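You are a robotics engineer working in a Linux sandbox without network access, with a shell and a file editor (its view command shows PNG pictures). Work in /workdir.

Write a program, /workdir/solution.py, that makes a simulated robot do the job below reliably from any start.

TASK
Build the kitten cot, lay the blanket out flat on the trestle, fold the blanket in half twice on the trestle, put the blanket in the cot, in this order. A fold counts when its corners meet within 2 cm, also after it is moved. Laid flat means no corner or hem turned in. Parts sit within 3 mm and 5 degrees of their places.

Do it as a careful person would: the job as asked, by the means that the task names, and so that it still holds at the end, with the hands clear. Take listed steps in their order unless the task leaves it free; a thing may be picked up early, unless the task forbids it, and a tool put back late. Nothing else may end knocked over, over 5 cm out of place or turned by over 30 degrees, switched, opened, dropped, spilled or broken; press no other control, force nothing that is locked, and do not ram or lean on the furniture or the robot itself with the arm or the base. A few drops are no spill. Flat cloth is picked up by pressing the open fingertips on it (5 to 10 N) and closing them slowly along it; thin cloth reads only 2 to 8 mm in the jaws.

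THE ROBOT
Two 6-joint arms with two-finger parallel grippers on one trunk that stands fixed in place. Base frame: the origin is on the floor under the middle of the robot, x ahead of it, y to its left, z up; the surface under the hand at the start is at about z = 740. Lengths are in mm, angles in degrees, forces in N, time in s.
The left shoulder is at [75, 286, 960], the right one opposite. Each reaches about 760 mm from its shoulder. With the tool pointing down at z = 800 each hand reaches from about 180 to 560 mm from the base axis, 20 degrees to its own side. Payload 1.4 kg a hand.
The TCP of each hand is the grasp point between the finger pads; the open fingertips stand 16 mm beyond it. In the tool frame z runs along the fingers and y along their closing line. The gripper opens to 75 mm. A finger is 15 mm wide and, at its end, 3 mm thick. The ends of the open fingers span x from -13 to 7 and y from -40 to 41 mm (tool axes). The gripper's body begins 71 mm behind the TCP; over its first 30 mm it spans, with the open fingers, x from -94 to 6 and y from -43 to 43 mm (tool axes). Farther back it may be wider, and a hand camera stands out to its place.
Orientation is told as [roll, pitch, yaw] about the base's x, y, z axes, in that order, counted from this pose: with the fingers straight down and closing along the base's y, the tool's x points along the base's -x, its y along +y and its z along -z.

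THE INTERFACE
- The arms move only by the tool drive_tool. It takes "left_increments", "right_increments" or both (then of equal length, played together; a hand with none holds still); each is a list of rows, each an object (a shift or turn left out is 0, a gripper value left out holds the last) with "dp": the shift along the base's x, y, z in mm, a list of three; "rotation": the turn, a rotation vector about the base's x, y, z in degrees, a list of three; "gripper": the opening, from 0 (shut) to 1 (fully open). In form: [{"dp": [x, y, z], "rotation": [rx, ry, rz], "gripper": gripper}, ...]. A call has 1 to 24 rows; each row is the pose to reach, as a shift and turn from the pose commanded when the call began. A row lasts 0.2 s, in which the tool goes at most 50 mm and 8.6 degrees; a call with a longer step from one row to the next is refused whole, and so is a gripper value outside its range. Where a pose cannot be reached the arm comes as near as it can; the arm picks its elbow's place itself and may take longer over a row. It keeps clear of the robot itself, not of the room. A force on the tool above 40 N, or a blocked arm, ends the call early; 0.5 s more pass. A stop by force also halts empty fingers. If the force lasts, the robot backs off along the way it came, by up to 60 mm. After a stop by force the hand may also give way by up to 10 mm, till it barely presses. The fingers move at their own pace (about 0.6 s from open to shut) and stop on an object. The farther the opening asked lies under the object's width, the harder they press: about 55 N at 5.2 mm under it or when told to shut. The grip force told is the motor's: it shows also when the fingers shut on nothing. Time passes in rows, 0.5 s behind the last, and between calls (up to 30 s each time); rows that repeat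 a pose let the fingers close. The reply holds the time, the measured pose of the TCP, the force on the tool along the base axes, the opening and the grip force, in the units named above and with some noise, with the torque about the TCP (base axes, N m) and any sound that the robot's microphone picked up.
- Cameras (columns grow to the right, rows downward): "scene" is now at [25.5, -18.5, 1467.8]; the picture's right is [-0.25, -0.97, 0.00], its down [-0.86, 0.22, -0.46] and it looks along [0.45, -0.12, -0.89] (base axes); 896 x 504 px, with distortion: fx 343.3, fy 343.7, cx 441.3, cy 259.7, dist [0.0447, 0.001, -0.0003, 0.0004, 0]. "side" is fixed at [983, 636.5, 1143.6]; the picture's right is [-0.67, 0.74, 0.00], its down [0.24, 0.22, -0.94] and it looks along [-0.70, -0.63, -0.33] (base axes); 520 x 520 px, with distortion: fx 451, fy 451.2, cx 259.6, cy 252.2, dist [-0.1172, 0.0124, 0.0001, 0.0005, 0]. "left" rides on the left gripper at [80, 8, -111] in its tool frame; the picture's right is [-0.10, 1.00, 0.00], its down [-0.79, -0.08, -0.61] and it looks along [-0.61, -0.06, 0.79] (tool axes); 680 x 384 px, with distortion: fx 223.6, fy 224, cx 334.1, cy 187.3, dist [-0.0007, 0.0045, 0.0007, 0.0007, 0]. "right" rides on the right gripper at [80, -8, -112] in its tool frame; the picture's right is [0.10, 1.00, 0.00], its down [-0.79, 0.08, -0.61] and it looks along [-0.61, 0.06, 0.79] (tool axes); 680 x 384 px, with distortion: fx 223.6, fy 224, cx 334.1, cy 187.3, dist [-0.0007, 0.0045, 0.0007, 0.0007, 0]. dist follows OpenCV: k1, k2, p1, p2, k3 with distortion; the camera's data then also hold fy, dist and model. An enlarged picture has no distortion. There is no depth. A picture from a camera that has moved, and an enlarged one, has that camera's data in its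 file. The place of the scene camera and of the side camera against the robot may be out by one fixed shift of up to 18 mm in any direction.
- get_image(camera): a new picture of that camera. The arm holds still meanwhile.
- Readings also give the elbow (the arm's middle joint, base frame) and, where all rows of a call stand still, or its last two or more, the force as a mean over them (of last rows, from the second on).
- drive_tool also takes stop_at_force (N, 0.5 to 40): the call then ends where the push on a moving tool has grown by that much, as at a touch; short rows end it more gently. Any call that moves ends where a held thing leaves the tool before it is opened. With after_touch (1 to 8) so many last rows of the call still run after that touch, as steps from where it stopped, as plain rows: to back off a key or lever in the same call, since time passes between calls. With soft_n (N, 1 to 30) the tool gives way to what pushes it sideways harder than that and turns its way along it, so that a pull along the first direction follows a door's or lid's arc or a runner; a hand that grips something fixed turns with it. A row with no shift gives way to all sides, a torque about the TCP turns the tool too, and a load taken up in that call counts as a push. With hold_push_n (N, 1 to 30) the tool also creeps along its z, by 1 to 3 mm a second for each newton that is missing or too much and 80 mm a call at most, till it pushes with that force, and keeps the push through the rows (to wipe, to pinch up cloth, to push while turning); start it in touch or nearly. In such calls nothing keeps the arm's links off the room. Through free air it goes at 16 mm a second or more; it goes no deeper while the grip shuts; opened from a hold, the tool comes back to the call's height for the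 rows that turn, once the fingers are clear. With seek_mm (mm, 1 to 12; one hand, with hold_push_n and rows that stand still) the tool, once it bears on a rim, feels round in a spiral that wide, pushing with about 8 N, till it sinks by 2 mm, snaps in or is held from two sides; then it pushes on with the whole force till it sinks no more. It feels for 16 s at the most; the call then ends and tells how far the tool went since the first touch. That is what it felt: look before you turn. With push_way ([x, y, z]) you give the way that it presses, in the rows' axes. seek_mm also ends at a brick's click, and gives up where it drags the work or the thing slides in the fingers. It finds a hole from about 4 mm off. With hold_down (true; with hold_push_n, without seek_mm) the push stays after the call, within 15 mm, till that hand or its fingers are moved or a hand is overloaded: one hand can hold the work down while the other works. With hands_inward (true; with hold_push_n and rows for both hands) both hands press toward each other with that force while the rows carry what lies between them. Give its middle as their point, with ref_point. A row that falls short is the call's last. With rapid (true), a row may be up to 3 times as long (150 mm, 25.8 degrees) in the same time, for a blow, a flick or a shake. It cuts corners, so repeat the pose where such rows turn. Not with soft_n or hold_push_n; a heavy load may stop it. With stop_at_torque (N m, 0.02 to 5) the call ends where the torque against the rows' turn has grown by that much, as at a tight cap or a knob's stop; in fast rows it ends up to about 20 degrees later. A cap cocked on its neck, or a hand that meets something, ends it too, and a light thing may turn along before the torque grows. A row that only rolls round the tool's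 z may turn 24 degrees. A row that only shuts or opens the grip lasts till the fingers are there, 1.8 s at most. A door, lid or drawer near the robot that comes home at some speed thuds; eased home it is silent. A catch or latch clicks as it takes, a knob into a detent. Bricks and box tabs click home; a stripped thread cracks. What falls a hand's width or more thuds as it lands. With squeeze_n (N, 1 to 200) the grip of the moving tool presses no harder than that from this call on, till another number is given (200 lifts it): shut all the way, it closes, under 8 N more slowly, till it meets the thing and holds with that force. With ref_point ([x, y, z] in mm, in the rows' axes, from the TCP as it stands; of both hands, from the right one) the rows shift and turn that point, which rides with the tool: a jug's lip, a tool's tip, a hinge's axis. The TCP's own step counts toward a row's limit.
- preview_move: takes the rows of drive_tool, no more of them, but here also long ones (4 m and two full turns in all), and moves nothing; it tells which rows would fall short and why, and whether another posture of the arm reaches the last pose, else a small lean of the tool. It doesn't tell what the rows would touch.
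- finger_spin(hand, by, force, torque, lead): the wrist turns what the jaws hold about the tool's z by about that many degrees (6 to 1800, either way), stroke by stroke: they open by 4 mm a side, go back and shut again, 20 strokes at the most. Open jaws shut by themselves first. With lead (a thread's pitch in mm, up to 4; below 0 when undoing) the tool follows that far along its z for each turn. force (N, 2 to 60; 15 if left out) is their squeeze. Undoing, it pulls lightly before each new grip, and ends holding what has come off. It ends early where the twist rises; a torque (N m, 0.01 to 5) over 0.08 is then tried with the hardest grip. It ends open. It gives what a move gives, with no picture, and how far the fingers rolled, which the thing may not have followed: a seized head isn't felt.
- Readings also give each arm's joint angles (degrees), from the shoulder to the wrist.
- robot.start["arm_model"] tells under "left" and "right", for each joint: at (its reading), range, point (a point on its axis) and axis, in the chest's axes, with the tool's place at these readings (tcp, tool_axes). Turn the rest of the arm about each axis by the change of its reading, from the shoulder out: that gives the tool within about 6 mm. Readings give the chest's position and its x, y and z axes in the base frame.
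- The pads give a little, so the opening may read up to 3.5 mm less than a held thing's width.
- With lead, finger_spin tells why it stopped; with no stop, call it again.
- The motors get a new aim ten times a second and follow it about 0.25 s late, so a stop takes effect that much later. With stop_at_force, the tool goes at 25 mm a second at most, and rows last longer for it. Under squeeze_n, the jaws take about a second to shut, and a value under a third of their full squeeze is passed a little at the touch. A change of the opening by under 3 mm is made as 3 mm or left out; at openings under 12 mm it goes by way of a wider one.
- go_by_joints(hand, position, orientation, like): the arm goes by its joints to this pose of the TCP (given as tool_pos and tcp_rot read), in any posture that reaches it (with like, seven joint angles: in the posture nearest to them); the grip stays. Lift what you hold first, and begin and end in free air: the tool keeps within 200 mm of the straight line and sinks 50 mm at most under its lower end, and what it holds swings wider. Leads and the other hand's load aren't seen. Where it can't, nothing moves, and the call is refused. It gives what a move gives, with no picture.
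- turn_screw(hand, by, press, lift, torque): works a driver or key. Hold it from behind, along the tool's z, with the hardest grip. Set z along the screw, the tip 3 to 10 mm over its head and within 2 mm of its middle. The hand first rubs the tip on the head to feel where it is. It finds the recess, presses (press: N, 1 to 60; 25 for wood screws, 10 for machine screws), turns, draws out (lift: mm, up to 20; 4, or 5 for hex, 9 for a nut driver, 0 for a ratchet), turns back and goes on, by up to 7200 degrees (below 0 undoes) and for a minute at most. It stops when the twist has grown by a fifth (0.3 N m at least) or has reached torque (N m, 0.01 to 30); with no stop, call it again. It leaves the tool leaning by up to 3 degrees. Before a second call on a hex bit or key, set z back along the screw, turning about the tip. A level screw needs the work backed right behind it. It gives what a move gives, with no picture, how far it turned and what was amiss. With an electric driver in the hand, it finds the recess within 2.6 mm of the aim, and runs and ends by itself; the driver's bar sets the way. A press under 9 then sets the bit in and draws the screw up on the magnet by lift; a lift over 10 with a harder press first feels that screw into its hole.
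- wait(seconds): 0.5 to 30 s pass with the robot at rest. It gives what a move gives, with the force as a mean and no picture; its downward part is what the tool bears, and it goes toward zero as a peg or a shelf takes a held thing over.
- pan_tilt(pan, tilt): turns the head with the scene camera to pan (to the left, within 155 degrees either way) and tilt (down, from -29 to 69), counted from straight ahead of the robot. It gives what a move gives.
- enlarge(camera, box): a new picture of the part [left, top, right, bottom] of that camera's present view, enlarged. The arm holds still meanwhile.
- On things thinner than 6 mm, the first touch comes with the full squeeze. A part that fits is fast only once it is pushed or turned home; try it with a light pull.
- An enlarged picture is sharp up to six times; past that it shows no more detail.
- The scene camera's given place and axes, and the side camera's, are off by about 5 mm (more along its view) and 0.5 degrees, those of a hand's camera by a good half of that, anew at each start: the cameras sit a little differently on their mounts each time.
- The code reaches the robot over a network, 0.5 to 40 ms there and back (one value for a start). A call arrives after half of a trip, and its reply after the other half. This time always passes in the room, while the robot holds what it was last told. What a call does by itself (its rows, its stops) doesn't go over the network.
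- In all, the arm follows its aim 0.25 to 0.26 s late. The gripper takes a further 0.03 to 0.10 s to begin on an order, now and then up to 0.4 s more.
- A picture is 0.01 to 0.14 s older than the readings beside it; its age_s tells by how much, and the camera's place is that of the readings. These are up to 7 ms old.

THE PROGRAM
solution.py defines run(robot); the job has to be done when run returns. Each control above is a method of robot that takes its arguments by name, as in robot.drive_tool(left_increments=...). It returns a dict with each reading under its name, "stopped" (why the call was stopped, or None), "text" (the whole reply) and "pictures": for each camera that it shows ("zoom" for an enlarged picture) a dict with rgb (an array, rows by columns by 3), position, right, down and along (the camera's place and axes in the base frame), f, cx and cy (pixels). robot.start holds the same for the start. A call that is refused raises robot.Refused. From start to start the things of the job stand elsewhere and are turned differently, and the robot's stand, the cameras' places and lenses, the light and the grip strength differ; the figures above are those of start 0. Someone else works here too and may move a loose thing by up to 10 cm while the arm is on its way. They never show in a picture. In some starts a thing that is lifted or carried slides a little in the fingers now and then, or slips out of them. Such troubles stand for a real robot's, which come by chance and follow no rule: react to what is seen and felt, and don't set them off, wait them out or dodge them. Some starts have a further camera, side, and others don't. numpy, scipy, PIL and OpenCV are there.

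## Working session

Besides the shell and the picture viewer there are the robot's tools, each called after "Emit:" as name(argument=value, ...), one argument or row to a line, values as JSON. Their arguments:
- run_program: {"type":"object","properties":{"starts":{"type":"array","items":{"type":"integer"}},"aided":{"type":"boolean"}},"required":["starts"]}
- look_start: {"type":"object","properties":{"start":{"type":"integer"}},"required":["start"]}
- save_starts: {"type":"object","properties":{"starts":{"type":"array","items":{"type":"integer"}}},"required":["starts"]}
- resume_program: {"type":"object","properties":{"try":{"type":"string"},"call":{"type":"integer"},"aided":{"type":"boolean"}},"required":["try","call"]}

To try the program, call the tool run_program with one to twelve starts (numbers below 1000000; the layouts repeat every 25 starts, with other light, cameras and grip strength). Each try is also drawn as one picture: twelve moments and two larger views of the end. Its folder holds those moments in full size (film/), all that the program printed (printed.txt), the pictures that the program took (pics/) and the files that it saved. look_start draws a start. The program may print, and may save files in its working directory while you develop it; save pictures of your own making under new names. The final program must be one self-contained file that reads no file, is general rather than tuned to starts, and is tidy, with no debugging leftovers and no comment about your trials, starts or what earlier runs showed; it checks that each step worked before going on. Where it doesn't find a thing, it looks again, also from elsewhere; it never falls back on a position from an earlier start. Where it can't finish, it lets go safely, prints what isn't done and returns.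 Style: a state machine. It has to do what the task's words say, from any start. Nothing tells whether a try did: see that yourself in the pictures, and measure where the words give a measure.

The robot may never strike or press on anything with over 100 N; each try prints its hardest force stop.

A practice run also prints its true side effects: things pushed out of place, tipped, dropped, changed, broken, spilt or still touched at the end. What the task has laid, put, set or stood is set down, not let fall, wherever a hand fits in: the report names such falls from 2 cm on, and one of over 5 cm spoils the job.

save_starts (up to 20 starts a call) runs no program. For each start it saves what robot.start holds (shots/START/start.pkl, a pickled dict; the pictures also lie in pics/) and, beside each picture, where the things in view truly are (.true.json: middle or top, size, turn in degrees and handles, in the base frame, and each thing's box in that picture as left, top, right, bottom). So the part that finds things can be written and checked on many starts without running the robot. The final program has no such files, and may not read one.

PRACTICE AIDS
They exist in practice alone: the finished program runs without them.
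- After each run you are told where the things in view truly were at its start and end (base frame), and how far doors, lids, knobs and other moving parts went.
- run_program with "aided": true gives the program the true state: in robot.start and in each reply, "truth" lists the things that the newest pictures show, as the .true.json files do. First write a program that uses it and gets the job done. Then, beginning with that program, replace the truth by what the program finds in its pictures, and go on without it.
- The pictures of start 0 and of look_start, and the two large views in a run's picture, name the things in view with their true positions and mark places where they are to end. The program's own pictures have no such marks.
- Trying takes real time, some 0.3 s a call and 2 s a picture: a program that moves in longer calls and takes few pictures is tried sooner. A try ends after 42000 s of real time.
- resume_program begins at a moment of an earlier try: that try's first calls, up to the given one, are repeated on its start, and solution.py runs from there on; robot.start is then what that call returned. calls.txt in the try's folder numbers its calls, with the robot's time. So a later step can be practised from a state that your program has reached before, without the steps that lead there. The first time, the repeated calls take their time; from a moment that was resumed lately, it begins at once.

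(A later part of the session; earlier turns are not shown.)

```bash
cd /workdir; cat src/f_reach.py; cat dev/lib.py
```

```text
# ---------------------------------------------------------------- choosing the hand's attitude along a path

def attitudes(twists, sways, nods):
    """Turns of the tool about the vertical, about its closing line and across that line."""
    angles = block(twists, sways, nods)
    return angles, Rotation.from_euler("ZXY", angles[:, [0, 2, 1]], True).as_matrix() @ DOWN


def pinching(nod):
    return attitudes(np.arange(-50, 51, 10), np.arange(-55, 56, 5), (nod - 4, nod, nod + 4))


FREE = attitudes(np.arange(-90, 91, 15), *[(-110, -95, -80, -65, -50, -36, -24, -12, 0, 12, 24, 36, 50, 65, 80, 95, 110)] * 2)


class Station:
    """A point on a fingertip path.

    closing is the heading of the jaws' closing line and nod how far the fingers should point that way;
    care weighs leaving that attitude: by twisting, by swaying about the closing line and by nodding.
    Where the point can't be reached, it may give by so many mm toward the middle of the arm's range.
    shown are points that the arm should not hide from the head camera; drop is how far it must be free to sink.
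    """

    flips = (0, 1)

    def __init__(self, point, closing, nod=0.0, care=(0.2, 0.2, 0.2), choices=FREE, opening=0.0, margin=12.0,
                 back=0.0, give=240, shown=None, sway=0.0, drop=0.0):
        self.point, self.closing, self.nod, self.care = np.asarray(point, float), closing, nod, care
        self.choices, self.opening, self.margin, self.back, self.give = choices, opening, margin, back, give
        self.shown, self.sway, self.drop = shown, sway, drop

    def options(self, rig, hand, boxes, flip):
        """The postures that may serve, and their costs; flip turns the hand by half a turn."""
        angles, turns = self.choices
        turns = turn(EZ, self.closing - 90) @ turns
        easier = unit(at_height(ARM_BASE[hand] + 300 * EX, min(self.point[2], 1100)) - self.point)
        for give in range(0, self.give + 1, 15):
            poses = frame(turns @ turn(EZ, 180 * flip), self.point + give * easier - turns @ (TIP + self.back * EY))
            joints, slack = rig.solve(hand, poses)
            costs = (((angles - (0, self.sway, self.nod)) * self.care / 20) ** 2).sum(1) + (np.maximum(14 - slack, 0) / 8) ** 2
            order = np.argsort(costs)
            order = order[slack[order] > 4][:600]
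            joints, poses, costs = joints[order], poses[order], costs[order] + give / 3
            balls = arm_balls(hand, joints, self.opening)
            room = np.minimum.reduce([clearance(balls, boxes), clearance(arm_balls(hand, joints, fingers=False), TABLE_TOP),
                                      3 * (apply(poses, [(-96, 0, -45)])[:, 0, 2] - TABLE_Z - 10)]) - self.margin
            if self.drop:
                room = np.minimum(room, clearance((balls[0] - self.drop * EZ, balls[1]), boxes))
            if (room > 0).any():
                break
        if self.shown is not None:
            costs += np.clip(25 - sight(rig.view.eye, self.shown, balls), 0, 50).sum(1) / 12
        return joints[room > 0], (costs + (np.maximum(20 - room, 0) / 14) ** 2)[room > 0]


def arm_gap(hand, joints, others):
    return between(arm_balls(hand, joints, 50), arm_balls(OTHER[hand], others, 50))


def jostling(gaps):
    return (np.maximum(60 - gaps, 0) / 20) ** 2 + (np.maximum(38 - gaps, 0) / 3) ** 2


def best_path(hand, options, start, others):
    """The best postures among the options of a row of stations, and their cost; others are the other arm's postures."""
    layers, totals, before = [], np.zeros(1), None if start is None else start[None]
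    for index, (joints, costs) in enumerate(options):
        if not len(joints):
            return np.inf, None
        if others is not None:
            costs = costs + jostling(arm_gap(hand, joints, others[index]))
        joints, costs = joints[np.argsort(costs)[:250]], np.sort(costs)[:250]
        steps = np.zeros((1, len(joints))) if before is None else (((joints - before[:, None]) / 50) ** 2).sum(-1)
        layers.append((joints, np.argmin(totals[:, None] + steps, 0)))
        totals, before = (totals[:, None] + steps).min(0) + costs, joints
    path, best = [], np.argmin(totals)
    for joints, back in reversed(layers):
        path.insert(0, joints[best])
        best = back[best]
    return totals.min(), np.array(path)


def plan_paths(rig, stations, boxes, flips=None, crowded=False):
    """Paths for one hand or for two that keep clear of each other: (cost, {hand: poses}, {hand: flip}).

    With flips given, the hands already hold something and go on from where they are.
    With crowded, a hand that has no stations can't make way.
    """
    options = {hand: {flip: [station.options(rig, hand, boxes, flip) for station in row]
                      for flip in ([flips[hand]] if flips else row[-1].flips)} for hand, row in stations.items()}
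    still = {OTHER[hand]: np.tile(rig.posture(OTHER[hand]), (len(row), 1)) for hand, row in stations.items() if crowded}

    def plan(hand, others):
        return min((best_path(hand, row, rig.posture(hand) if flips else None, others) + (flip,)
                    for flip, row in options[hand].items()), key=lambda found: found[0])

    def in_turn(hands):
        costs, postures, chosen = {}, dict(still), {}
        for hand in hands:
            costs[hand], postures[hand], chosen[hand] = plan(hand, postures.get(OTHER[hand]))
            if postures[hand] is None:
                return np.inf, {}, {}, np.inf
        paths, gap = {hand: tool_pose(hand, joints) for hand, joints in postures.items()}, np.inf
        if len(paths) == 2:
            gap = arm_gap("left", *(solve_arm(hand, dense(paths[hand], 4))[0] for hand in HANDS)).min()
        cost = sum(costs.values()) + jostling(gap) if gap > 20 else np.inf
        return cost, {hand: paths[hand] for hand in stations}, chosen, gap

    best = in_turn(stations)
    if len(stations) == 2 and best[3] < 70:
        best = min(in_turn(HANDS * 2), in_turn(HANDS[::-1] * 2), key=lambda found: found[0])
    return best[:3]
import glob,json,os,sys,pickle,time
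for _f in sorted(glob.glob('/workdir/src/*.py')):
    exec(compile(open(_f).read(),_f,'exec'))
from PIL import Image
np.set_printoptions(precision=1,suppress=True,linewidth=170)
def load(path):
    d=json.load(open(path[:-4]+'.json')); d['rgb']=np.array(Image.open(path).convert('RGB'))
    p=Picture(d); p.path=path; return p
def save(path,img): Image.fromarray(np.asarray(img).astype(np.uint8)).save(path)
def mosaic(imgs,cols,path='/tmp/m.png',w=None):
    imgs=[np.dstack([i]*3) if i.ndim==2 else i for i in imgs]
    if w: imgs=[cv2.resize(i,(w,int(i.shape[0]*w/i.shape[1])),interpolation=cv2.INTER_AREA) for i in imgs]
    h=max(i.shape[0] for i in imgs);w=max(i.shape[1] for i in imgs);rows=-(-len(imgs)//cols)
    m=np.zeros((h*rows,w*cols,3),np.uint8)
    for k,i in enumerate(imgs): m[h*(k//cols):h*(k//cols)+i.shape[0],w*(k%cols):w*(k%cols)+i.shape[1]]=i
    save(path,m)
def label(img,t,at=(4,14)):
    cv2.putText(img,str(t),at,0,0.5,(0,0,0),3);cv2.putText(img,str(t),at,0,0.5,(255,255,0),1);return img
def truth(s):
    d={}
    for s2 in (s%25,s%25+25):
        for f in glob.glob(f'/workdir/shots/{s2}/pics/*.true.json'):
            for o in json.load(open(f))['things']: d[o['name']]=o
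    return d
import re
def start_no(): return int(re.search(r'start(\d+)',os.getcwd()).group(1))
def log(*a):
    with open('log.txt','a') as f: print(*a,file=f)
class Spy:
    """dev wrapper: logs every call and keeps truth"""
    def __init__(s,robot):
        s._r=robot; s.start=robot.start; s.Refused=robot.Refused; s.T={o['name']:o for o in robot.start.get('truth',[])}; s.n=0; s.t0=time.time()
        s.f=open('calls.pkl','wb'); SPY[0]=s; s.t=0; pickle.dump(robot.start,open('start.pkl','wb')); open('src.txt','w').write(''.join(open(f).read() for f in sorted(glob.glob('/workdir/src/*.py'))))
    def __getattr__(s,name):
        def call(**k):
            r=getattr(s._r,name)(**k); s.n+=1; s.t=r.get('t',s.t)
            s.T.update({o['name']:o for o in r.get('truth',[])})
            pickle.dump((s.n,name,k,{a:b for a,b in r.items() if a!='pictures'},time.time()-s.t0),s.f); s.f.flush()
            extra=[l for l in r['text'].split('\n') if not re.match(r'(t:|left_|right_|chest|head pan|taken|\S+ joints allow|[\d.]+ times|stops so far)',l)]
            if extra or r['stopped']: log('   #',s.n,name,r.get('t'),extra)
            return r
        return call
def box(c,size,yaw=0):
    return np.array([np.array(c)+turn(EZ,yaw)@(np.array(s)*size/2) for s in itertools.product((-1,1),repeat=3)])
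def calls(d):
    out=[];f=open(d+'/calls.pkl','rb')
    try:
        while True: out.append(pickle.load(f))
    except Exception: return out
def pic(d):
    p=Picture.__new__(Picture); p.__dict__=dict(d); p.rgb=p.rgb.astype(np.float32); return p
def draw(p,parts,pose,img=None,col=(255,255,0),covers=()):
    img=u8(p) if img is None else img
    for u in outline(p,parts,pose,covers)[1]: cv2.circle(img,tuple((u*16).astype(int)),12,col,-1,cv2.LINE_AA,4)
    return img

def u8(p): return np.clip(p.rgb,0,255).astype(np.uint8)
SPY=[None]; _k=[0]
def fmt(x):
    if isinstance(x,(float,np.floating)): return f'{x:.2f}'
    return str(x)
def trace(*a,show=None,img=None,outline=None,hands=(),board=None,pose=None,keep=None,quiet=False,grips=None,stage=None,job=None,peek=None,tuck=None,flap=None,marked=None):
    s=SPY[0]
    if quiet: return
    if s is None: print(*map(fmt,a)); return
    tag=''
    if keep is not None and KEEP[0]:
        pk=lambda p: {**p.__dict__,'rgb':u8(p)}
        pickle.dump(([pk(p) for p in keep[0]],*keep[1:],dict(s.T)),open(f'k{s.n:03d}.pkl','wb'))
    if board and s.T:
        if pose is None: s.get_image(camera='scene')
        if board in s.T:
            o=s.T[board]; c=s.T['kitten cot'] if 'kitten cot' in s.T else s.T['cot']; C=frame(turn(EZ,c['yaw']),at_height(c.get('centre',c.get('top')),740)); mid=(0,0,o['size'][2]/2)
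            t=apply(inverse(C),o['centre'])
            if pose is None: a+=('TRUE',t-apply(SEATS[board],mid),wrap(o['yaw']-c['yaw']),o['tilt'])
            else: a+=('ERR',apply(pose,mid)-t,wrap(heading(pose[:3,0])-o['yaw']+c['yaw']))
    if outline is not None:
        img=show_outline(outline,s.T); pickle.dump((s.n,outline.points,s.T.get('blanket')),open(f'o{s.n:03d}.pkl','wb'))
    if stage:
        c,f=stage; p=c.rig.close_up(np.array([e+turn(EZ,f.way)@v for e in f.ends.values() for v in block((50,-f.length/2-50),(-40,40),[0])]),0); C=np.array(s.T['blanket']['own_corners'],float)-c.off; A=turn(EZ,f.way); tips={h:tip(c.rig.pose(h)) for h in HANDS}
        pickle.dump(({**p.__dict__,'rgb':u8(p)},C,f,tips,{h:c.rig.joints(h) for h in HANDS}),open(f's{s.n:03d}.pkl','wb')); i=lambda v:np.round(v).astype(int).tolist()
        for h in HANDS:
            near=C[np.abs((C-f.ends[h])@A[:,1])<90]; near=near[np.argsort(near[:,2])]
            a+=(h[0],'tip',i((tips[h]-f.ends[h])@A),'off',i((tips[h]-tip(c.rig.goal[h]))@A),'z',c.rig.goal[h][:3,2]@A,'C',i((near-f.ends[h])@A))
        img=cv2.resize(u8(p),(p.size[0]*400//p.size[1],400),interpolation=cv2.INTER_AREA)
    if job:
        j,st=job; c=j.cloth; tag={'FOLD_ONCE':'FLAT','FOLD_TWICE':'1','DRAW_COT_NEAR':'2','CHECK_BED':'COT','WITHDRAW':'COT'}.get(st.name)
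        if tag and not j.setbacks[st]:
            try: fold_state(c,c.look(apply(j.scene.cot,COT_RIM)) if tag=='COT' else j.outline,tag)
            except Exception as e: why(e)
        tag=''; checkpoint(j.rig,j,st)
        if st.name=='FOLD_ONCE' and VARY: vary()
        if st.name in HALT or s.t>CAP[0]+200 and st.name!='CHECK_BED' or s.t>CAP[0] and st.name in('SPREAD','PASS_BOARD','FETCH_BOARD'): raise SystemError('halt')
    if peek and PEEK:
        c,nips=peek; rig=c.rig
        while rig.queue: rig._send({})
        h=PEEK[0]; n=nips[h]; PEEK[1].append(np.concatenate([cv2.resize(u8(rig.close_up(n.point+block((-45,55),(-65,65),[15]),0)),(360,280),interpolation=cv2.INTER_AREA),cv2.resize(np.asarray(s.enlarge(camera=h,box=[250,130,430,270])['pictures']['zoom']['rgb']).astype(np.uint8),(360,280))])); C=np.array(s.T['blanket']['own_corners'],float)[c.ids][[1,0,3,2]]; A=turn(EZ,n.closing)
        a=(a[0],rig.gap(h),'tips',((apply(rig.pose(h),TIP+np.outer((-.5,.5),EY)*rig.gap(h))-n.point)@A).round().astype(int).tolist(),'C',((C-n.point)@A).astype(int).tolist())
    if flap:
        f,h,o,hold=flap; A=turn(EZ,f.way); L=(o.points-hold)@A; sd=f.sides[h]; bare=sample(colour_masks(o.picture)['green'].astype(np.float32),o.picture.pixels(o.points+6*o.outward))>.5; ok=bare&(o.outward@A[:,1]*sd>.8)
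        a+=('tip',((hold-f.starts[h])@A).round().astype(int).tolist(),'hem',[int(np.median(L[m,1])*sd) if m.any() else None for r in (50,90,130) for m in [ok&(abs(L[:,0]-r)<15)]])
    if tuck:
        c=tuck; at=(tip(c.rig.pose('left'))+tip(c.rig.pose('right')))/2; at=at_height(at,(at[2]+760)/2); img=cv2.resize(u8(c.rig.close_up(at+block((-190,190),(-190,190),[0]),0)),(460,400),interpolation=cv2.INTER_AREA)
        if 'side' in s.start['pictures'] and VERBOSE[0]: img=np.concatenate([img,side_view(at,230,200,(460,400))])
        C=np.array(s.T['blanket']['own_corners'],float)[c.ids][[1,0,3,2]]; a+=((C-at_height(C[0],740)).astype(int).tolist(),'max',int(max(norm((p-q)[:2]) for p in C for q in C)),'span',c.span(),norm(tip(c.rig.goal['left'])-tip(c.rig.goal['right'])),[c.rig.gap(h) for h in HANDS])
    if marked:
        p,pts=marked; im=u8(p); [cv2.circle(im,tuple(u.astype(int)),1,(255,255,0),-1) for u in p.pixels(pts)]; im=cv2.resize(im,(im.shape[1]*400//im.shape[0],400),interpolation=cv2.INTER_AREA); img=im if img is None else np.concatenate([img,im],1)
    if grips:
        rig,nips=grips; ims=[cv2.resize(np.asarray(s.enlarge(camera=h,box=[250,130,430,270])['pictures']['zoom']['rgb']).astype(np.uint8),(360,280)) for h in nips]; img=np.concatenate(ims,1)
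        if 'blanket' in s.T:
            C=np.array(s.T['blanket']['own_corners'])
            for h,n in nips.items():
                d=C-tip(rig.pose(h)); d=d[np.argsort(norm(d))]; d=d[norm(d)<max(norm(d[0])+1,70)]; a+=('CORNER',(d@turn(EZ,n.closing+180*(n.back<0))).astype(int).tolist())
    if hands and VERBOSE[0]:
        ims=[np.asarray(s.get_image(camera=h)['pictures'][h]['rgb']).astype(np.uint8) for h in hands if h in s.start['pictures']]
        ims=[cv2.resize(i[120:384,190:490],(575,506),interpolation=cv2.INTER_CUBIC) if i.shape[0]==384 else cv2.resize(i,(506,506)) if i.shape[0]==520 else cv2.resize(i[:,150:750],(600,506)) for i in ims]
        img=np.concatenate(ims,1)
    if (outline is not None or hands) and 'blanket' in s.T: a=a+('TRUE',np.array(s.T['blanket']['own_corners']).astype(int).tolist(),s.T['blanket'].get('lies_open'))
    if show is not None or img is not None:
        _k[0]+=1; tag=f'd{_k[0]:03d}_{a[0]}.jpg'.replace(' ','_'); Image.fromarray(draw(*show) if img is None else img).save(tag,quality=88)
    log(f'[{s.n} t={s.t} r={time.time()-s.t0:.0f}]',*map(fmt,a),tag)
def show_outline(o,T=None,marks=()):
    p=o.picture; im=u8(p)
    for u in p.pixels(o.points[::2]): cv2.circle(im,tuple((u*16).astype(int)),10,(255,255,0),-1,cv2.LINE_AA,4)
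    for t in o.tips():
        u=p.pixels(t.point); cv2.circle(im,tuple(u.astype(int)),5,(0,255,255),1); label(im,f'{t.score:.2f}',tuple(p.pixels(t.point-22*toward(t.inward)).astype(int)-(14,-4)))
    if T is not None and 'blanket' in T:
        for i,c in enumerate(T['blanket']['own_corners']):
            u=p.pixels(c).astype(int); cv2.drawMarker(im,tuple(u),(255,255,255),cv2.MARKER_CROSS,12,1); cv2.putText(im,str(i),tuple(u+(5,-5)),0,0.7,(255,255,255),2)
    for m in marks: cv2.drawMarker(im,tuple(p.pixels(m).astype(int)),(0,0,255),cv2.MARKER_TILTED_CROSS,10,2)
    return im

VERBOSE=[True]; KEEP=[False]
import traceback
def guard(f):
    def run(robot):
        globals()["print"]=log
        try: f(Spy(robot))
        except Exception as e:
            tb=traceback.extract_tb(e.__traceback__); log('EXC',repr(e)[:300],[(t.name,t.lineno) for t in tb[1:]])
    return run
class Ideal:
    """offline robot: goes exactly where told"""
    class Refused(Exception): pass
    def __init__(s,pan=-4):
        s.P={h:rest_pose(h,2) for h in HANDS}; s.G={h:75. for h in HANDS}; s.t=0; s.rows=[]
        a=turn(EZ,pan)@turn(EY,55)
        s.start=s.r(); s.start['pictures']={'scene':dict(rgb=np.zeros((504,896,3)),position=[27,-3,1468],right=-a[:,1],down=-a[:,2],along=a[:,0],f=343,cx=448,cy=252)}
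        for h in HANDS:
            R=s.P[h][:3,:3]; sd=SIDE[h]; s.start['pictures'][h]=dict(rgb=np.zeros((384,680,3)),position=apply(s.P[h],(80,8*sd,-111)),right=R@[-.1*sd,1,0],down=R@[-.79,-.08*sd,-.61],along=R@[-.61,-.06*sd,.79],f=224,cx=340,cy=192)
    def r(s):
        d={'stopped':None,'t':s.t,'text':''}
        for h in HANDS:
            d[h+'_tool_pos']=s.P[h][:3,3].copy(); d[h+'_tcp_rot']=Rotation.from_matrix(s.P[h][:3,:3]@DOWN).as_euler('xyz',True); d[h+'_finger_gap']=max(s.G[h],8); d[h+'_contact_force']=[0,0,0]
        return d
    def drive_tool(s,**k):
        for h in HANDS:
            if h+'_increments' in k:
                rows=k[h+'_increments']; P=s.P[h]; n=len(rows)
                for row in rows:
                    s.P[h]=frame(turn(row.get('rotation',[0,0,0]))@P[:3,:3],P[:3,3]+row['dp']); s.G[h]=row.get('gripper',s.G[h]/75)*75; s.rows.append((h,s.P[h]))
        s.t+=0.2*n+0.5
        return s.r()
def offline(s):
    L=pickle.load(open('/workdir/dev/layouts.pkl','rb'))[s]
    g=Rig(Ideal(heading(L['table'][:3,0])-4)); sc=Scene(g)
    sc.table,sc.table_size,sc.cot,sc.rack,sc.leaflet=L['table'],np.array([740.,1380]),L['cot'],L['rack'],L['leaflet']
    sc.boards={n:sc.rack@RACK_SLOT[n] for n in BOARDS}; sc.expect_blanket(truth(s)['blanket']['corners'])
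    return g,sc
def sub(f,a,b):
    f='/workdir/src/'+[x for x in os.listdir('/workdir/src') if x.startswith(f)][0]; s=open(f).read(); assert s.count(a)==1,(f,s.count(a),a); open(f,'w').write(s.replace(a,b))
def prepared(robot):
    """dev: survey, cached per start number"""
    g=Rig(robot); sc=Scene(g); f=f'/workdir/dev/cache/{start_no()}.pkl'
    if os.path.exists(f):
        d=pickle.load(open(f,'rb')); sc.__dict__.update(d['scene']); g.gains,g.correction=d['gains'],d['correction']
        for h in HANDS: g.calibration[h]=Calibration(h,d['cal'][h]); g.goal[h]=g.pose(h)
        g.reading=robot.pan_tilt(pan=d['pan'],tilt=55); sc.rest(which=2); g.look()
    else:
        sc.survey(); pan=[c[2]['pan'] for c in calls('.') if c[1]=='pan_tilt'][-1]
        pickle.dump(dict(scene={k:v for k,v in sc.__dict__.items() if k!='rig'},gains=g.gains,correction=g.correction,cal={h:g.calibration[h].values for h in HANDS},pan=pan),open(f,'wb'))
    return g,sc
def cut(f,a,b,new):
    f='/workdir/src/'+[x for x in os.listdir('/workdir/src') if x.startswith(f)][0]; s=open(f).read(); i=s.index(a); j=s.index(b,i) if b else len(s); open(f,'w').write(s[:i]+new+s[j:])

class Replay:
    """feeds a recorded try back to the program"""
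    class Refused(Exception): pass
    def __init__(s,d,start):
        s.C=calls(d); s.files=sorted(f for f in glob.glob(d+'/pics/*.png') if not os.path.basename(f).startswith('000')); s.n=0; s.T={}
        s.files.sort(key=lambda f:int(os.path.basename(f).split('_')[0]))
        f=d+'/start.pkl'
        s.start=pickle.load(open(f if os.path.exists(f) else f'/workdir/shots/{start}/start.pkl','rb'))
    def __getattr__(s,name):
        def call(**k):
            if s.n>=len(s.C): raise EOFError
            c=s.C[s.n]; s.n+=1; assert c[1]==name,(s.n,c[1],name)
            r=dict(c[3]); s.T.update({o['name']:o for o in r.get('truth',[])})
            if name in ('enlarge','get_image'):
                f=s.files.pop(0); d=json.load(open(f[:-4]+'.json')); d['rgb']=np.array(Image.open(f).convert('RGB'))
                r['pictures']={'zoom' if name=='enlarge' else k['camera']:d}
            return r
        return call
def checkpoint(g,*objs):
    r=g.robot; g.robot=None; rd=g.reading; g.reading={a:b for a,b in rd.items() if a!='pictures'}
    pickle.dump((g,)+objs,open(f'cp{r.n}.pkl','wb')); g.robot=r; log('checkpoint',r.n)
def restore(robot,path):
    o=pickle.load(open(path,'rb')); o[0].robot=robot; robot.start['pictures']={'scene':0,'left':0,'right':0,**pickle.load(open(os.path.dirname(path)+'/start.pkl','rb'))['pictures']}; return o

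def why(e): log('TROUBLE',str(e)[:150],[(t.name,t.lineno) for t in traceback.extract_tb(e.__traceback__)[1:]])

VARY={}; _rng=np.random.default_rng()
def vary():
    d={}
    for k,v in VARY.items(): x=v[_rng.integers(len(v))]; d.update(zip(k.split(','),x) if ',' in k else {k:x})
    for k,x in d.items(): (Q if k in Q else P)[k]=x
    log('FOLDV',d)
def film(c,hand='right'):
    t=tip(c.rig.pose(hand)); m=(t+at_height(SPY[0].T['blanket']['centre'] if t[2]>1100 and t[1]>-250 else c.scene.cot[:3,3],770))/2
    p=c.rig.close_up(m+block((-190,190),(-190,190),[0]),0); return cv2.resize(u8(p),(p.size[0]*270//p.size[1],270),interpolation=cv2.INTER_AREA)

HALT=[]; PEEK=[]; CAP=[1e9]
def side_view(at,w=170,h=80,size=(640,300)):
    s=SPY[0]; p=Picture(pickle.load(open(f'/workdir/shots/{start_no()}/start.pkl','rb'))['pictures']['side']); u=p.pixels(at); k=np.array([w,h])*p.focal[0]/norm(p.eye-at)
    return cv2.resize(np.asarray(s.enlarge(camera='side',box=[int(v) for v in np.clip(np.r_[u-k,u+k],0,520)])['pictures']['zoom']['rgb']).astype(np.uint8),size,interpolation=cv2.INTER_AREA)
def sheet(ims,cols=3):
    ims=ims+[ims[0]*0]*(-len(ims)%cols); trace('scoop',img=np.concatenate([np.concatenate(ims[i:i+cols],1) for i in range(0,len(ims),cols)],0))
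def pop():
    L=open('/workdir/dev/queue.txt').read().strip().split('\n'); open('/workdir/dev/queue.txt','w').write('\n'.join(L[1:])); log('BEGIN',time.ctime(),L[0]); return L[0]
def fold_state(c,o,tag):
    """offsets from the bottom corner: along the long side outward, across outward, height"""
    C=np.array(SPY[0].T['blanket']['own_corners'],float); way=c.way() if tag!='COT' else heading(c.scene.cot[:3,1]); R=rectangle(o,way); sides=norm(np.roll(R,-1,0)-R).astype(int)
    u=unit(R[1]+R[0]-R[2]-R[3]); A=np.array([u,np.cross(EZ,u),EZ]).T; rel=lambda i,j:((C[c.ids[i]]-at_height(C[c.ids[j]],740))@A).round().astype(int).tolist()
    if tag=='FLAT': c.ids=[int(np.argmin(norm(C-r))) for r in R]; D=(C[c.ids]-R)[:,:2]; c.off=np.r_[np.median(D,0),0]; log('FOLD0',sides,norm(D-np.median(D,0)).astype(int),C[c.ids,2].astype(int)-740,SPY[0].T['blanket']['lies_open']); return R
    if tag=='1': log('FOLD1',sides,'A',rel(3,2),'B',rel(0,1))
    else: log('FOLD'+tag,sides,rel(0,1),rel(3,1),rel(2,1),'max',int(max(norm((a-b)[:2]) for a in C for b in C)))
    ps=[c.rig.close_up(R[k]+block((-75,45),(-60,60),[10])+(0,15*s,0),0) for k,s in ((1,1),(2,-1))[:1+(tag=='1')]] if tag!='COT' else [c.rig.close_up(C.mean(0)+block((-60,60),(-60,60),[0]),0)]
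    pickle.dump((tag,[{**p.__dict__,'rgb':u8(p)} for p in [o.picture]+ps],R,C[c.ids]),open(f'z{SPY[0].n:03d}.pkl','wb')); trace('zoom',img=np.concatenate([cv2.resize(u8(p),(500,500),interpolation=cv2.INTER_AREA) for p in ps],1))
    return R
def whole(robot,first='FETCH_BOARD'):
    g,sc=prepared(robot); j=Job(robot); j.rig,j.scene,j.homes=g,sc,dict(cot=sc.cot,rack=sc.rack,leaflet=sc.leaflet); j.builder,j.cloth=Builder(g,sc),Cloth(g,sc); j.spreader,j.folder=Spreader(j.cloth),Folder(j.cloth)
    if first=='MAKE_ROOM': no_build()
    j.run(State[first]); return j
def again(robot,run,call):
    g,j,st=restore(robot,f'/workdir/runs/{run}_start{start_no()}/cp{call}.pkl'); j.begun[st]-=1; return j,st
class _Old(pickle.Unpickler):
    def find_class(s,m,n): return (lambda v:next(x for x in State if x.task==v[0])) if n=='State' else super().find_class(m,n)
def again(robot,run,call):
    d=f'/workdir/runs/{run}_start{start_no()}'; g,j,st=_Old(open(f'{d}/cp{call}.pkl','rb')).load(); g.robot=robot; robot.t=g.reading['t']; robot.n=call; open('start.pkl','wb').write(open(d+'/start.pkl','rb').read())
    robot.start['pictures']={'scene':0,'left':0,'right':0,**pickle.load(open(d+'/start.pkl','rb'))['pictures']}
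    j.begun={**dict.fromkeys(State,0),**j.begun}; j.setbacks={**dict.fromkeys(State,0),**j.setbacks}; j.begun[st]-=1
    if not isinstance(j.setbacks,dict): j.setbacks=dict.fromkeys(State,0); j.due=st; j.spreader.shortfall=15.
    return j,st
def try_tuck(robot,run,call,see=True,whole=False,**k):
    j,st=again(robot,run,call); [(Q if a in Q and not a.startswith('P') else P).update({a.lstrip('P'):b}) for a,b in k.items()]; c=j.cloth
    if see: PEEK[:]=['right',[]]
    if not whole:
        def stop(*a,**k): raise SystemError('halt')
        c.carry=stop
    try: j.tuck_in(); j.scene.rest(which=2); fold_state(c,c.look(),'COT')
    finally:
        if see: sheet(PEEK[1],5)

def no_build():
    global RIBS,RIB_GRASPS
    RIBS,RIB_GRASPS=12.,RACK_SLOT['footboard']@shift(0,0,50)@frame(turn(EX,12))@plate_grasps([0],[0],range(-50,51,10))@shift(-TIP)
    def f(sc): sc.boards={n:sc.rack@RACK_SLOT[n] for n in BOARDS}
    Scene.find_empty_rack=f
def shots(d):
    """call number -> (picture file, last arm reading, truth)"""
    files=sorted((f for f in glob.glob(d+'/pics/*.png') if not os.path.basename(f).startswith('000')),key=lambda f:int(os.path.basename(f).split('_')[0])); out={}; rd=None; T={}
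    for c in calls(d):
        T={**T,**{o['name']:o for o in c[3].get('truth',[])}}
        if 'left_tool_pos' in c[3]: rd=c[3]
        if c[1] in('enlarge','get_image'): out[c[0]]=(files.pop(0),rd,T,c[2]['camera'])
    return out
def job_at(d,call):
    n=max(k for k in (int(re.search(r'cp(\d+)',f)[1]) for f in glob.glob(d+'/cp*.pkl')) if k<=call); return _Old(open(f'{d}/cp{n}.pkl','rb')).load()[1]
class Still:
    """hands out recorded pictures"""
    def __init__(s,S,zoom=None,scene=None): s.S,s.z,s.s=S,zoom,scene
    def _p(s,n):
        f=s.S[n][0]; d=json.load(open(f[:-4]+'.json')); d['rgb']=np.array(Image.open(f).convert('RGB')); return d
    def enlarge(s,**k): return {'pictures':{'zoom':s._p(s.z)}}
    def get_image(s,**k): return {'pictures':{'scene':s._p(s.s)}}
```

```bash
cd /workdir; cat src/c_room.py src/d_rig.py
```

```text
# ---------------------------------------------------------------- clearances

class Boxes:
    """A set of obstacles, each given as a pose and the points that it spans there."""

    def __init__(self, items):
        self.items = list(items)

    def __add__(self, other):
        return Boxes(self.items + other.items)

    def distance(self, points):
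        nearest = np.full(np.shape(points)[:-1], 1e3)
        for pose, corners in self.items:
            low, high = corners.min(0), corners.max(0)
            beyond = np.abs(apply(inverse(pose), points) - (low + high) / 2) - (high - low) / 2
            nearest = np.minimum(nearest, norm(np.maximum(beyond, 0)) + np.minimum(beyond.max(-1), 0))
        return nearest

    def solids(self):
        return [apply(pose, corners) for pose, corners in self.items]


BEAM = block((-100, 160), (-402, 402), (840, 900))
BODY = Boxes((np.eye(4), part) for part in (block((-100, 180), (-420, 420), (815, 915)),
                                            block((-90, 0), (-45, 45), (0, 1600)),
                                            block((-90, 80), (-80, 100), (1430, 1600))))
TABLE_TOP = Boxes([(np.eye(4), block((-2000, 2000), (-2000, 2000), (0, TABLE_Z)))])
FINGER_BALLS = np.array([(0, 2, 11, 5), (-5, 3, -2, 8), (-5, 6, -24, 11), (-28, 5, -20, 9),
                         (-8, 11, -48, 14), (-45, 11, -46, 14), (-82, 11, -52, 14)], float)
HAND_BALLS = np.array([(-15, 25, -78, 22), (-15, -25, -78, 22), (-73, 25, -80, 25), (-73, -25, -80, 25),
                       (-44, 0, -115, 34), (-50, 0, -166, 44), (86, 0, -120, 22), (40, 0, -120, 12)], float)
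LINK_BALLS = np.array([(0, 0.25, 0, 36), (0, 0.45, 0, 36), (0, 0.65, 0, 38), (0, 0.83, 0, 43), (1, 0, 0, 48),
                       (1, 0.14, 30, 48), (1, 0.28, 48, 52), (1, 0.47, 35, 40), (1, 0.65, 22, 33),
                       (1, 0.82, 11, 33), (2, 0, 0, 45), (2, 0.85, 45, 34)])


def hand_balls(gap):
    return np.concatenate([HAND_BALLS] + [(FINGER_BALLS + (0, gap / 2, 0, 0)) * (1, s, 1, 1) for s in (-1, 1)])


def arm_balls(hand, joints, gap=75.0, load=(), fingers=True):
    """Centres and radii of balls that cover the arm, its hand and a load (balls in the tool's frame)."""
    points, pose = arm_points(hand, joints)
    local = np.r_[hand_balls(gap) if fingers else HAND_BALLS, np.reshape(load, (-1, 4))]
    link, share = LINK_BALLS[:, 0].astype(int), LINK_BALLS[:, 1:2]
    spans = np.diff(points, axis=-2)[..., link, :]
    crooks = np.cross(unit(spans), about(2, np.radians(joints[..., :1]))[..., 1])
    centres = points[..., link, :] + share * spans + LINK_BALLS[:, 2:3] * crooks
    return np.concatenate([centres, apply(pose, local[:, :3])], -2), np.r_[LINK_BALLS[:, 3], local[:, 3]]


def clearance(balls, boxes):
    return (boxes.distance(balls[0]) - balls[1]).min(-1)


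def between(first, second):
    """The least distance between two sets of balls."""
    distances = norm(first[0][..., :, None, :] - second[0][..., None, :, :])
    return (distances - first[1][:, None] - second[1]).min((-1, -2))


def sight(eye, points, balls):
    """For each point, by how much the line of sight to it passes the balls."""
    rays, centres = unit(points - eye), balls[0] - eye
    along = np.clip(rays @ np.swapaxes(centres, -1, -2), 40, norm(points - eye)[..., None])
    return (norm(centres[..., None, :, :] - along[..., None] * rays[..., None, :]) - balls[1]).min(-1)


def shade(picture, balls, grow=0.0):
    """The pixels that balls hide."""
    mask = np.zeros(picture.size[::-1], np.uint8)
    ahead = (balls[0] - picture.eye) @ picture.pose[:3, 2] > balls[1] + grow + 10
    for centre, radius in zip(balls[0][ahead], balls[1][ahead]):
        ray = unit(centre - picture.eye)
        across = unit(np.cross(ray, picture.pose[:3, 0] + 0.01))
        rim = Rotation.from_rotvec(np.outer(np.arange(12) * np.pi / 6, ray)).apply(across * (radius + grow))
        cv2.fillConvexPoly(mask, hull_of(picture, centre + rim)[1].astype(np.int32), 1)
    return mask.view(bool)


# ---------------------------------------------------------------- the robot

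class Trouble(Exception):
    """A step did not work out."""


class Stopped(Trouble):
    """The robot ended a move early."""


class Unseen(Trouble):
    """A thing was not found in the pictures."""


class Calibration:
    """How an arm's readings differ from where it is: a shift, and a zero and a gain for each joint."""

    SPREAD = np.r_[12, 12, 6, 0.5, 0.5, 0.5, 3, 3, 3, np.full(6, 0.008)]
    MIDDLE = np.array([0, 30, 90, 40, 0, 0])

    def __init__(self, hand, values=np.zeros(15)):
        self.hand, self.values = hand, values

    def _error(self, joints):
        return self.values[3:9] + self.values[9:] * (joints - self.MIDDLE)

    def joints(self, told):
        joints = solve_arm(self.hand, shift(self.values[:3]) @ told)[0]
        return joints + self._error(joints)

    def told(self, joints):
        return shift(-self.values[:3]) @ tool_pose(self.hand, joints - self._error(joints))


class Rig:
    """Moves the arms to absolute poses and takes pictures, both corrected by what it has measured."""

    ROW_MM, ROW_DEGREES, ROWS = 46.0, 7.8, 24
    STIFFNESS = np.array([80.0, 80.0, 80.0, 10.0, 10.0, 10.0]) * 1000

    def __init__(self, robot):
        self.robot = robot
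        self.reading = robot.start
        self.calibration = {hand: Calibration(hand) for hand in HANDS}
        self.bias = unbiased(HANDS)
        self.command = {hand: self.told(hand) for hand in HANDS}
        self.sent, self.goal, self.queue = dict(self.command), dict(self.command), []
        self.opening = {hand: self.gap(hand) for hand in HANDS}
        self.load = {hand: () for hand in HANDS}
        self.gains, self.correction = np.ones(3), np.eye(4)
        self.view = Picture(robot.start["pictures"]["scene"])
        self.hand_views = {hand: Picture(robot.start["pictures"][hand], correction=inverse(self.told(hand)))
                           for hand in HANDS}

    def told(self, hand):
        rotation = Rotation.from_euler("xyz", self.reading[hand + "_tcp_rot"], True).as_matrix()
        return frame(rotation @ DOWN, self.reading[hand + "_tool_pos"])

    def solve(self, hand, poses):
        joints, slack = solve_arm(hand, poses)
        return joints, np.minimum(slack, solve_arm(hand, self.calibration[hand].told(joints))[1])

    def joints(self, hand):
        return self.calibration[hand].joints(self.told(hand))

    def pose(self, hand):
        return tool_pose(hand, self.joints(hand))

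    def gap(self, hand):
        return self.reading[hand + "_finger_gap"]

    def posture(self, hand):
        return solve_arm(hand, self.goal[hand])[0]

    def balls(self, hand):
        return arm_balls(hand, self.posture(hand), self.opening[hand], self.load[hand])

    def lean(self, hand, force):
        """The added bias with which the soft joints push with a force at the fingertips."""
        tips = tip(tool_pose(hand, self.posture(hand) + np.r_[np.zeros((1, 6)), 0.1 * np.eye(6)]))
        return np.degrees((tips[1:] - tips[0]) / np.radians(0.1) @ force / self.STIFFNESS)

    def play(self, paths, grips=None, pace=1.0, bias=None, rows=1, more=False, **options):
        """Plays joint paths of equal length together, easing in and out.

        grips gives a hand's opening, or its openings spread over the move; bias the joint angles
        by which the command is to lie past the path's end. With more, the move goes out with the next one.
        """
        bias = {hand: (bias or {}).get(hand, self.bias[hand]) for hand in paths}
        motor, effort = {}, 1e-6
        for hand, path in paths.items():
            aims = solve_arm(hand, self.calibration[hand].told(path))[0]
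            first = solve_arm(hand, self.command[hand])[0] - aims[0]
            motor[hand] = np.clip(aims + np.linspace(first, bias[hand], len(path)), *MOTOR_RANGE[hand].T)
            poses = tool_pose(hand, motor[hand])
            turns = Rotation.from_matrix(poses[1:, :3, :3] @ poses[:-1, :3, :3].swapaxes(1, 2)).magnitude()
            effort = np.maximum.reduce([effort + 0 * turns, np.degrees(turns) / self.ROW_DEGREES,
                                        norm(np.diff(poses[:, :3, 3], axis=0)) / self.ROW_MM / pace,
                                        np.abs(np.diff(motor[hand], axis=0)).max(1) / 12.0])
        spent = np.r_[0, np.cumsum(effort)]
        rows = max(rows, int(np.ceil(spent[-1] + min(2.0, 1.5 * np.sqrt(spent[-1])))))
        speeds = np.minimum(np.minimum(np.arange(1, rows + 1), np.arange(rows, 0, -1)), 3)
        while spent[-1] * speeds.max() / speeds.sum() > 1:
            speeds = np.insert(speeds, len(speeds) // 2, speeds.max())
        marks = spent[-1] * np.cumsum(speeds) / speeds.sum()
        rows = [{} for _ in marks]
        for hand, path in paths.items():
            track = tool_pose(hand, np.stack([np.interp(marks, spent, q) for q in motor[hand].T], 1))
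            grip = np.ravel((grips or {}).get(hand, self.opening[hand]))
            openings = np.interp(np.linspace(0, 1, len(marks) + 1)[1:], np.linspace(0, 1, len(grip)), grip)
            for row, pose, opening in zip(rows, track, openings):
                row[hand] = pose, opening
            self.command[hand], self.opening[hand] = rows[-1][hand]
            self.goal[hand], self.bias[hand] = tool_pose(hand, path[-1]), bias[hand]
        self.queue += rows
        while self.queue and not more:
            self._send(options)

    def _send(self, options):
        rows, self.queue = self.queue[:self.ROWS], self.queue[self.ROWS:]
        hands = [hand for hand in HANDS if any(hand in row for row in rows)]
        increments = {}
        for hand in hands:
            start, step = self.sent[hand], {"dp": [0, 0, 0]}
            for row in rows:
                if hand in row:
                    pose, opening = row[hand]
                    step = {"dp": (pose[:3, 3] - start[:3, 3]).round(3).tolist(),
                            "rotation": turn_vector(pose[:3, :3] @ start[:3, :3].T).round(3).tolist(),
                            "gripper": float(np.clip(opening / 75.0, 0, 1))}
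                    self.sent[hand] = pose
                increments.setdefault(hand + "_increments", []).append(step)
        try:
            self.reading = self.robot.drive_tool(**increments, **options)
            stop = self.reading["stopped"]
        except self.robot.Refused as refusal:
            stop = "a move was refused: %s" % refusal
        if stop or "out of reach" in self.reading["text"]:
            self.queue = []
            for hand in HANDS:
                self.stand(hand)
            raise Stopped(stop or "a pose was out of reach")

    def stand(self, hand):
        """Commands a hand to where it is, so that its command is known again after a stop."""
        pose, reading = self.told(hand), self.reading
        with contextlib.suppress(self.robot.Refused):
            self.reading = self.robot.go_by_joints(hand=hand, position=reading[hand + "_tool_pos"],
                                                   orientation=reading[hand + "_tcp_rot"], like=reading[hand + "_joint angles"])
        trace("stand", hand, self.reading is not reading, apart(pose, self.told(hand)))
        self.sent[hand] = self.command[hand] = pose
        self.goal[hand], self.bias[hand] = tool_pose(hand, self.calibration[hand].joints(pose)), np.zeros(6)
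        self.opening[hand] = self.gap(hand) * (self.reading[hand + "_grasp_force"] < 10)

    def move(self, goals, grips=None, **options):
        """Moves hands in straight lines, each to a pose or through equally many poses."""
        self.play({hand: solve_arm(hand, dense([self.goal[hand], *np.reshape(goal, (-1, 4, 4))]))[0]
                   for hand, goal in goals.items()}, grips, **options)

    def stay(self, hands, grips=None, **options):
        self.move({hand: self.goal[hand] for hand in hands}, grips, **options)

    def sag(self, hands, share=1.0):
        """The bias that takes out what leaves the hands off their goals."""
        return {hand: np.clip(self.bias[hand] + share * (self.posture(hand) - self.joints(hand)),
                              -MOST_BIAS, MOST_BIAS) for hand in hands}

    def settle(self, hands, tolerance=2.0, rounds=3):
        probes = np.array([(0, 0, 16), (60, 0, 0), (0, 60, 0)])
        for _ in range(rounds):
            off = [hand for hand in hands
                   if norm(apply(self.goal[hand], probes) - apply(self.pose(hand), probes)).max() > tolerance]
            if off:
                self.stay(off, bias=self.sag(off))

    def detours(self, hand, start, end):
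        """Pairs of postures to pass on the way: the straight way first, then ever wider ones."""
        rng, thirds, ends = np.random.default_rng(0), np.linspace(start, end, 4)[1:3], tool_pose(hand, np.array([start, end]))
        yield thirds
        for attempt in range(1, 300):
            lift = np.array([0, -1, -0.3, 0, 0, 0]) * min(attempt, 4) * 6
            stray = (rng.normal(size=6) + 0.5 * rng.normal(size=(2, 6))) * min(max(attempt - 4, 0) ** 0.7 * 2, 40)
            stops = np.clip(thirds + lift + stray, *(MOTOR_RANGE[hand] + (6, -6)).T)
            yield stops
            aside = shift(rng.normal((0, 0, 40), min(30 + 2 * attempt, 110), (2, 3)))
            joints, slack = self.solve(hand, aside @ ends @ shift(-50 * EZ))
            yield np.where(slack[:, None] > 5, joints, stops)

    def route(self, hand, end, boxes, opening, margin):
        """A clear joint path to a posture; None if there is none."""
        start, other = self.posture(hand), self.balls(OTHER[hand])

        def room(path):
            balls = arm_balls(hand, path, opening, self.load[hand])
            return np.minimum(clearance(balls, boxes), between(balls, other) - 14)

        shares = np.linspace(0, 1, 49)
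        ends = np.minimum(room(np.array([start, end])) - 2, margin)
        needed = np.interp(shares, [0, 0.25, 0.75, 1], [ends[0], margin, margin, ends[1]])
        if between(arm_balls(hand, end, opening), other) < -15:
            return None
        for stops in self.detours(hand, start, end):
            path = np.stack([np.interp(shares, np.linspace(0, 1, 4), q) for q in np.r_[[start], stops, [end]].T], 1)
            wrists = arm_points(hand, path)[0][:, 3] - ARM_BASE[hand]
            ahead = wrists[:, 0] * np.cos(np.radians(path[:, 0])) + wrists[:, 1] * np.sin(np.radians(path[:, 0]))
            if ahead.min() > min(80, ahead[0] - 1, ahead[-1] - 1) and (room(path) >= needed).all():
                return path
        return None if margin < 15 else self.route(hand, end, boxes, opening, margin / 2)

    def travel(self, goals, boxes, grips=None, **options):
        """Takes hands through free air to poses, together where their ways are clear of each other."""
        openings = {**self.opening, **(grips or {})}
        paths = {hand: self.route(hand, solve_arm(hand, pose)[0], boxes, openings[hand], 26) for hand, pose in goals.items()}
        paths = {hand: path for hand, path in paths.items() if path is not None}
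        if not paths:
            raise Trouble("no clear way for the arm")
        if len(paths) == 2:
            gaps = between(*(arm_balls(hand, paths[hand], 75, self.load[hand]) for hand in HANDS))
            if gaps.min() < min(35, gaps[0] - 2, gaps[-1] - 2):
                paths.popitem()
        self.play(paths, grips, bias=unbiased(hand for hand in paths if not len(self.load[hand])), **options)
        if len(paths) < len(goals):
            self.travel({hand: pose for hand, pose in goals.items() if hand not in paths}, boxes, grips, **options)

    def look(self):
        self.view = Picture(self.robot.get_image(camera="scene")["pictures"]["scene"], self.gains, self.correction)
        return self.view

    def close_up(self, points, margin=4, camera="scene"):
        view, gains, correction = self.view, self.gains, self.correction
        if camera in HANDS:
            view, gains, correction = self.hand_views[camera], 1.0, self.pose(camera) @ inverse(self.told(camera))
            points = apply(inverse(self.pose(camera)), points)
        pixels = view.pixels(points)
        low = np.clip(pixels.min(0) - margin, 0, view.size - 20)
        high = np.clip(pixels.max(0) + margin, low + 20, view.size)
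        reply = self.robot.enlarge(camera=camera, box=[int(v) for v in np.r_[low, high]])
        return Picture(reply["pictures"]["zoom"], gains, correction)


def unbiased(hands):
    return {hand: np.zeros(6) for hand in hands}


def dense(poses, steps=8):
    """Tool poses between the given ones, with the fingertips going in straight lines."""
    ends = np.asarray(poses) @ shift(TIP)
    between_them = [blend(a, b, (i + 1) / steps) for a, b in zip(ends, ends[1:]) for i in range(steps)]
    return np.array([ends[0]] + between_them) @ shift(-TIP)
```

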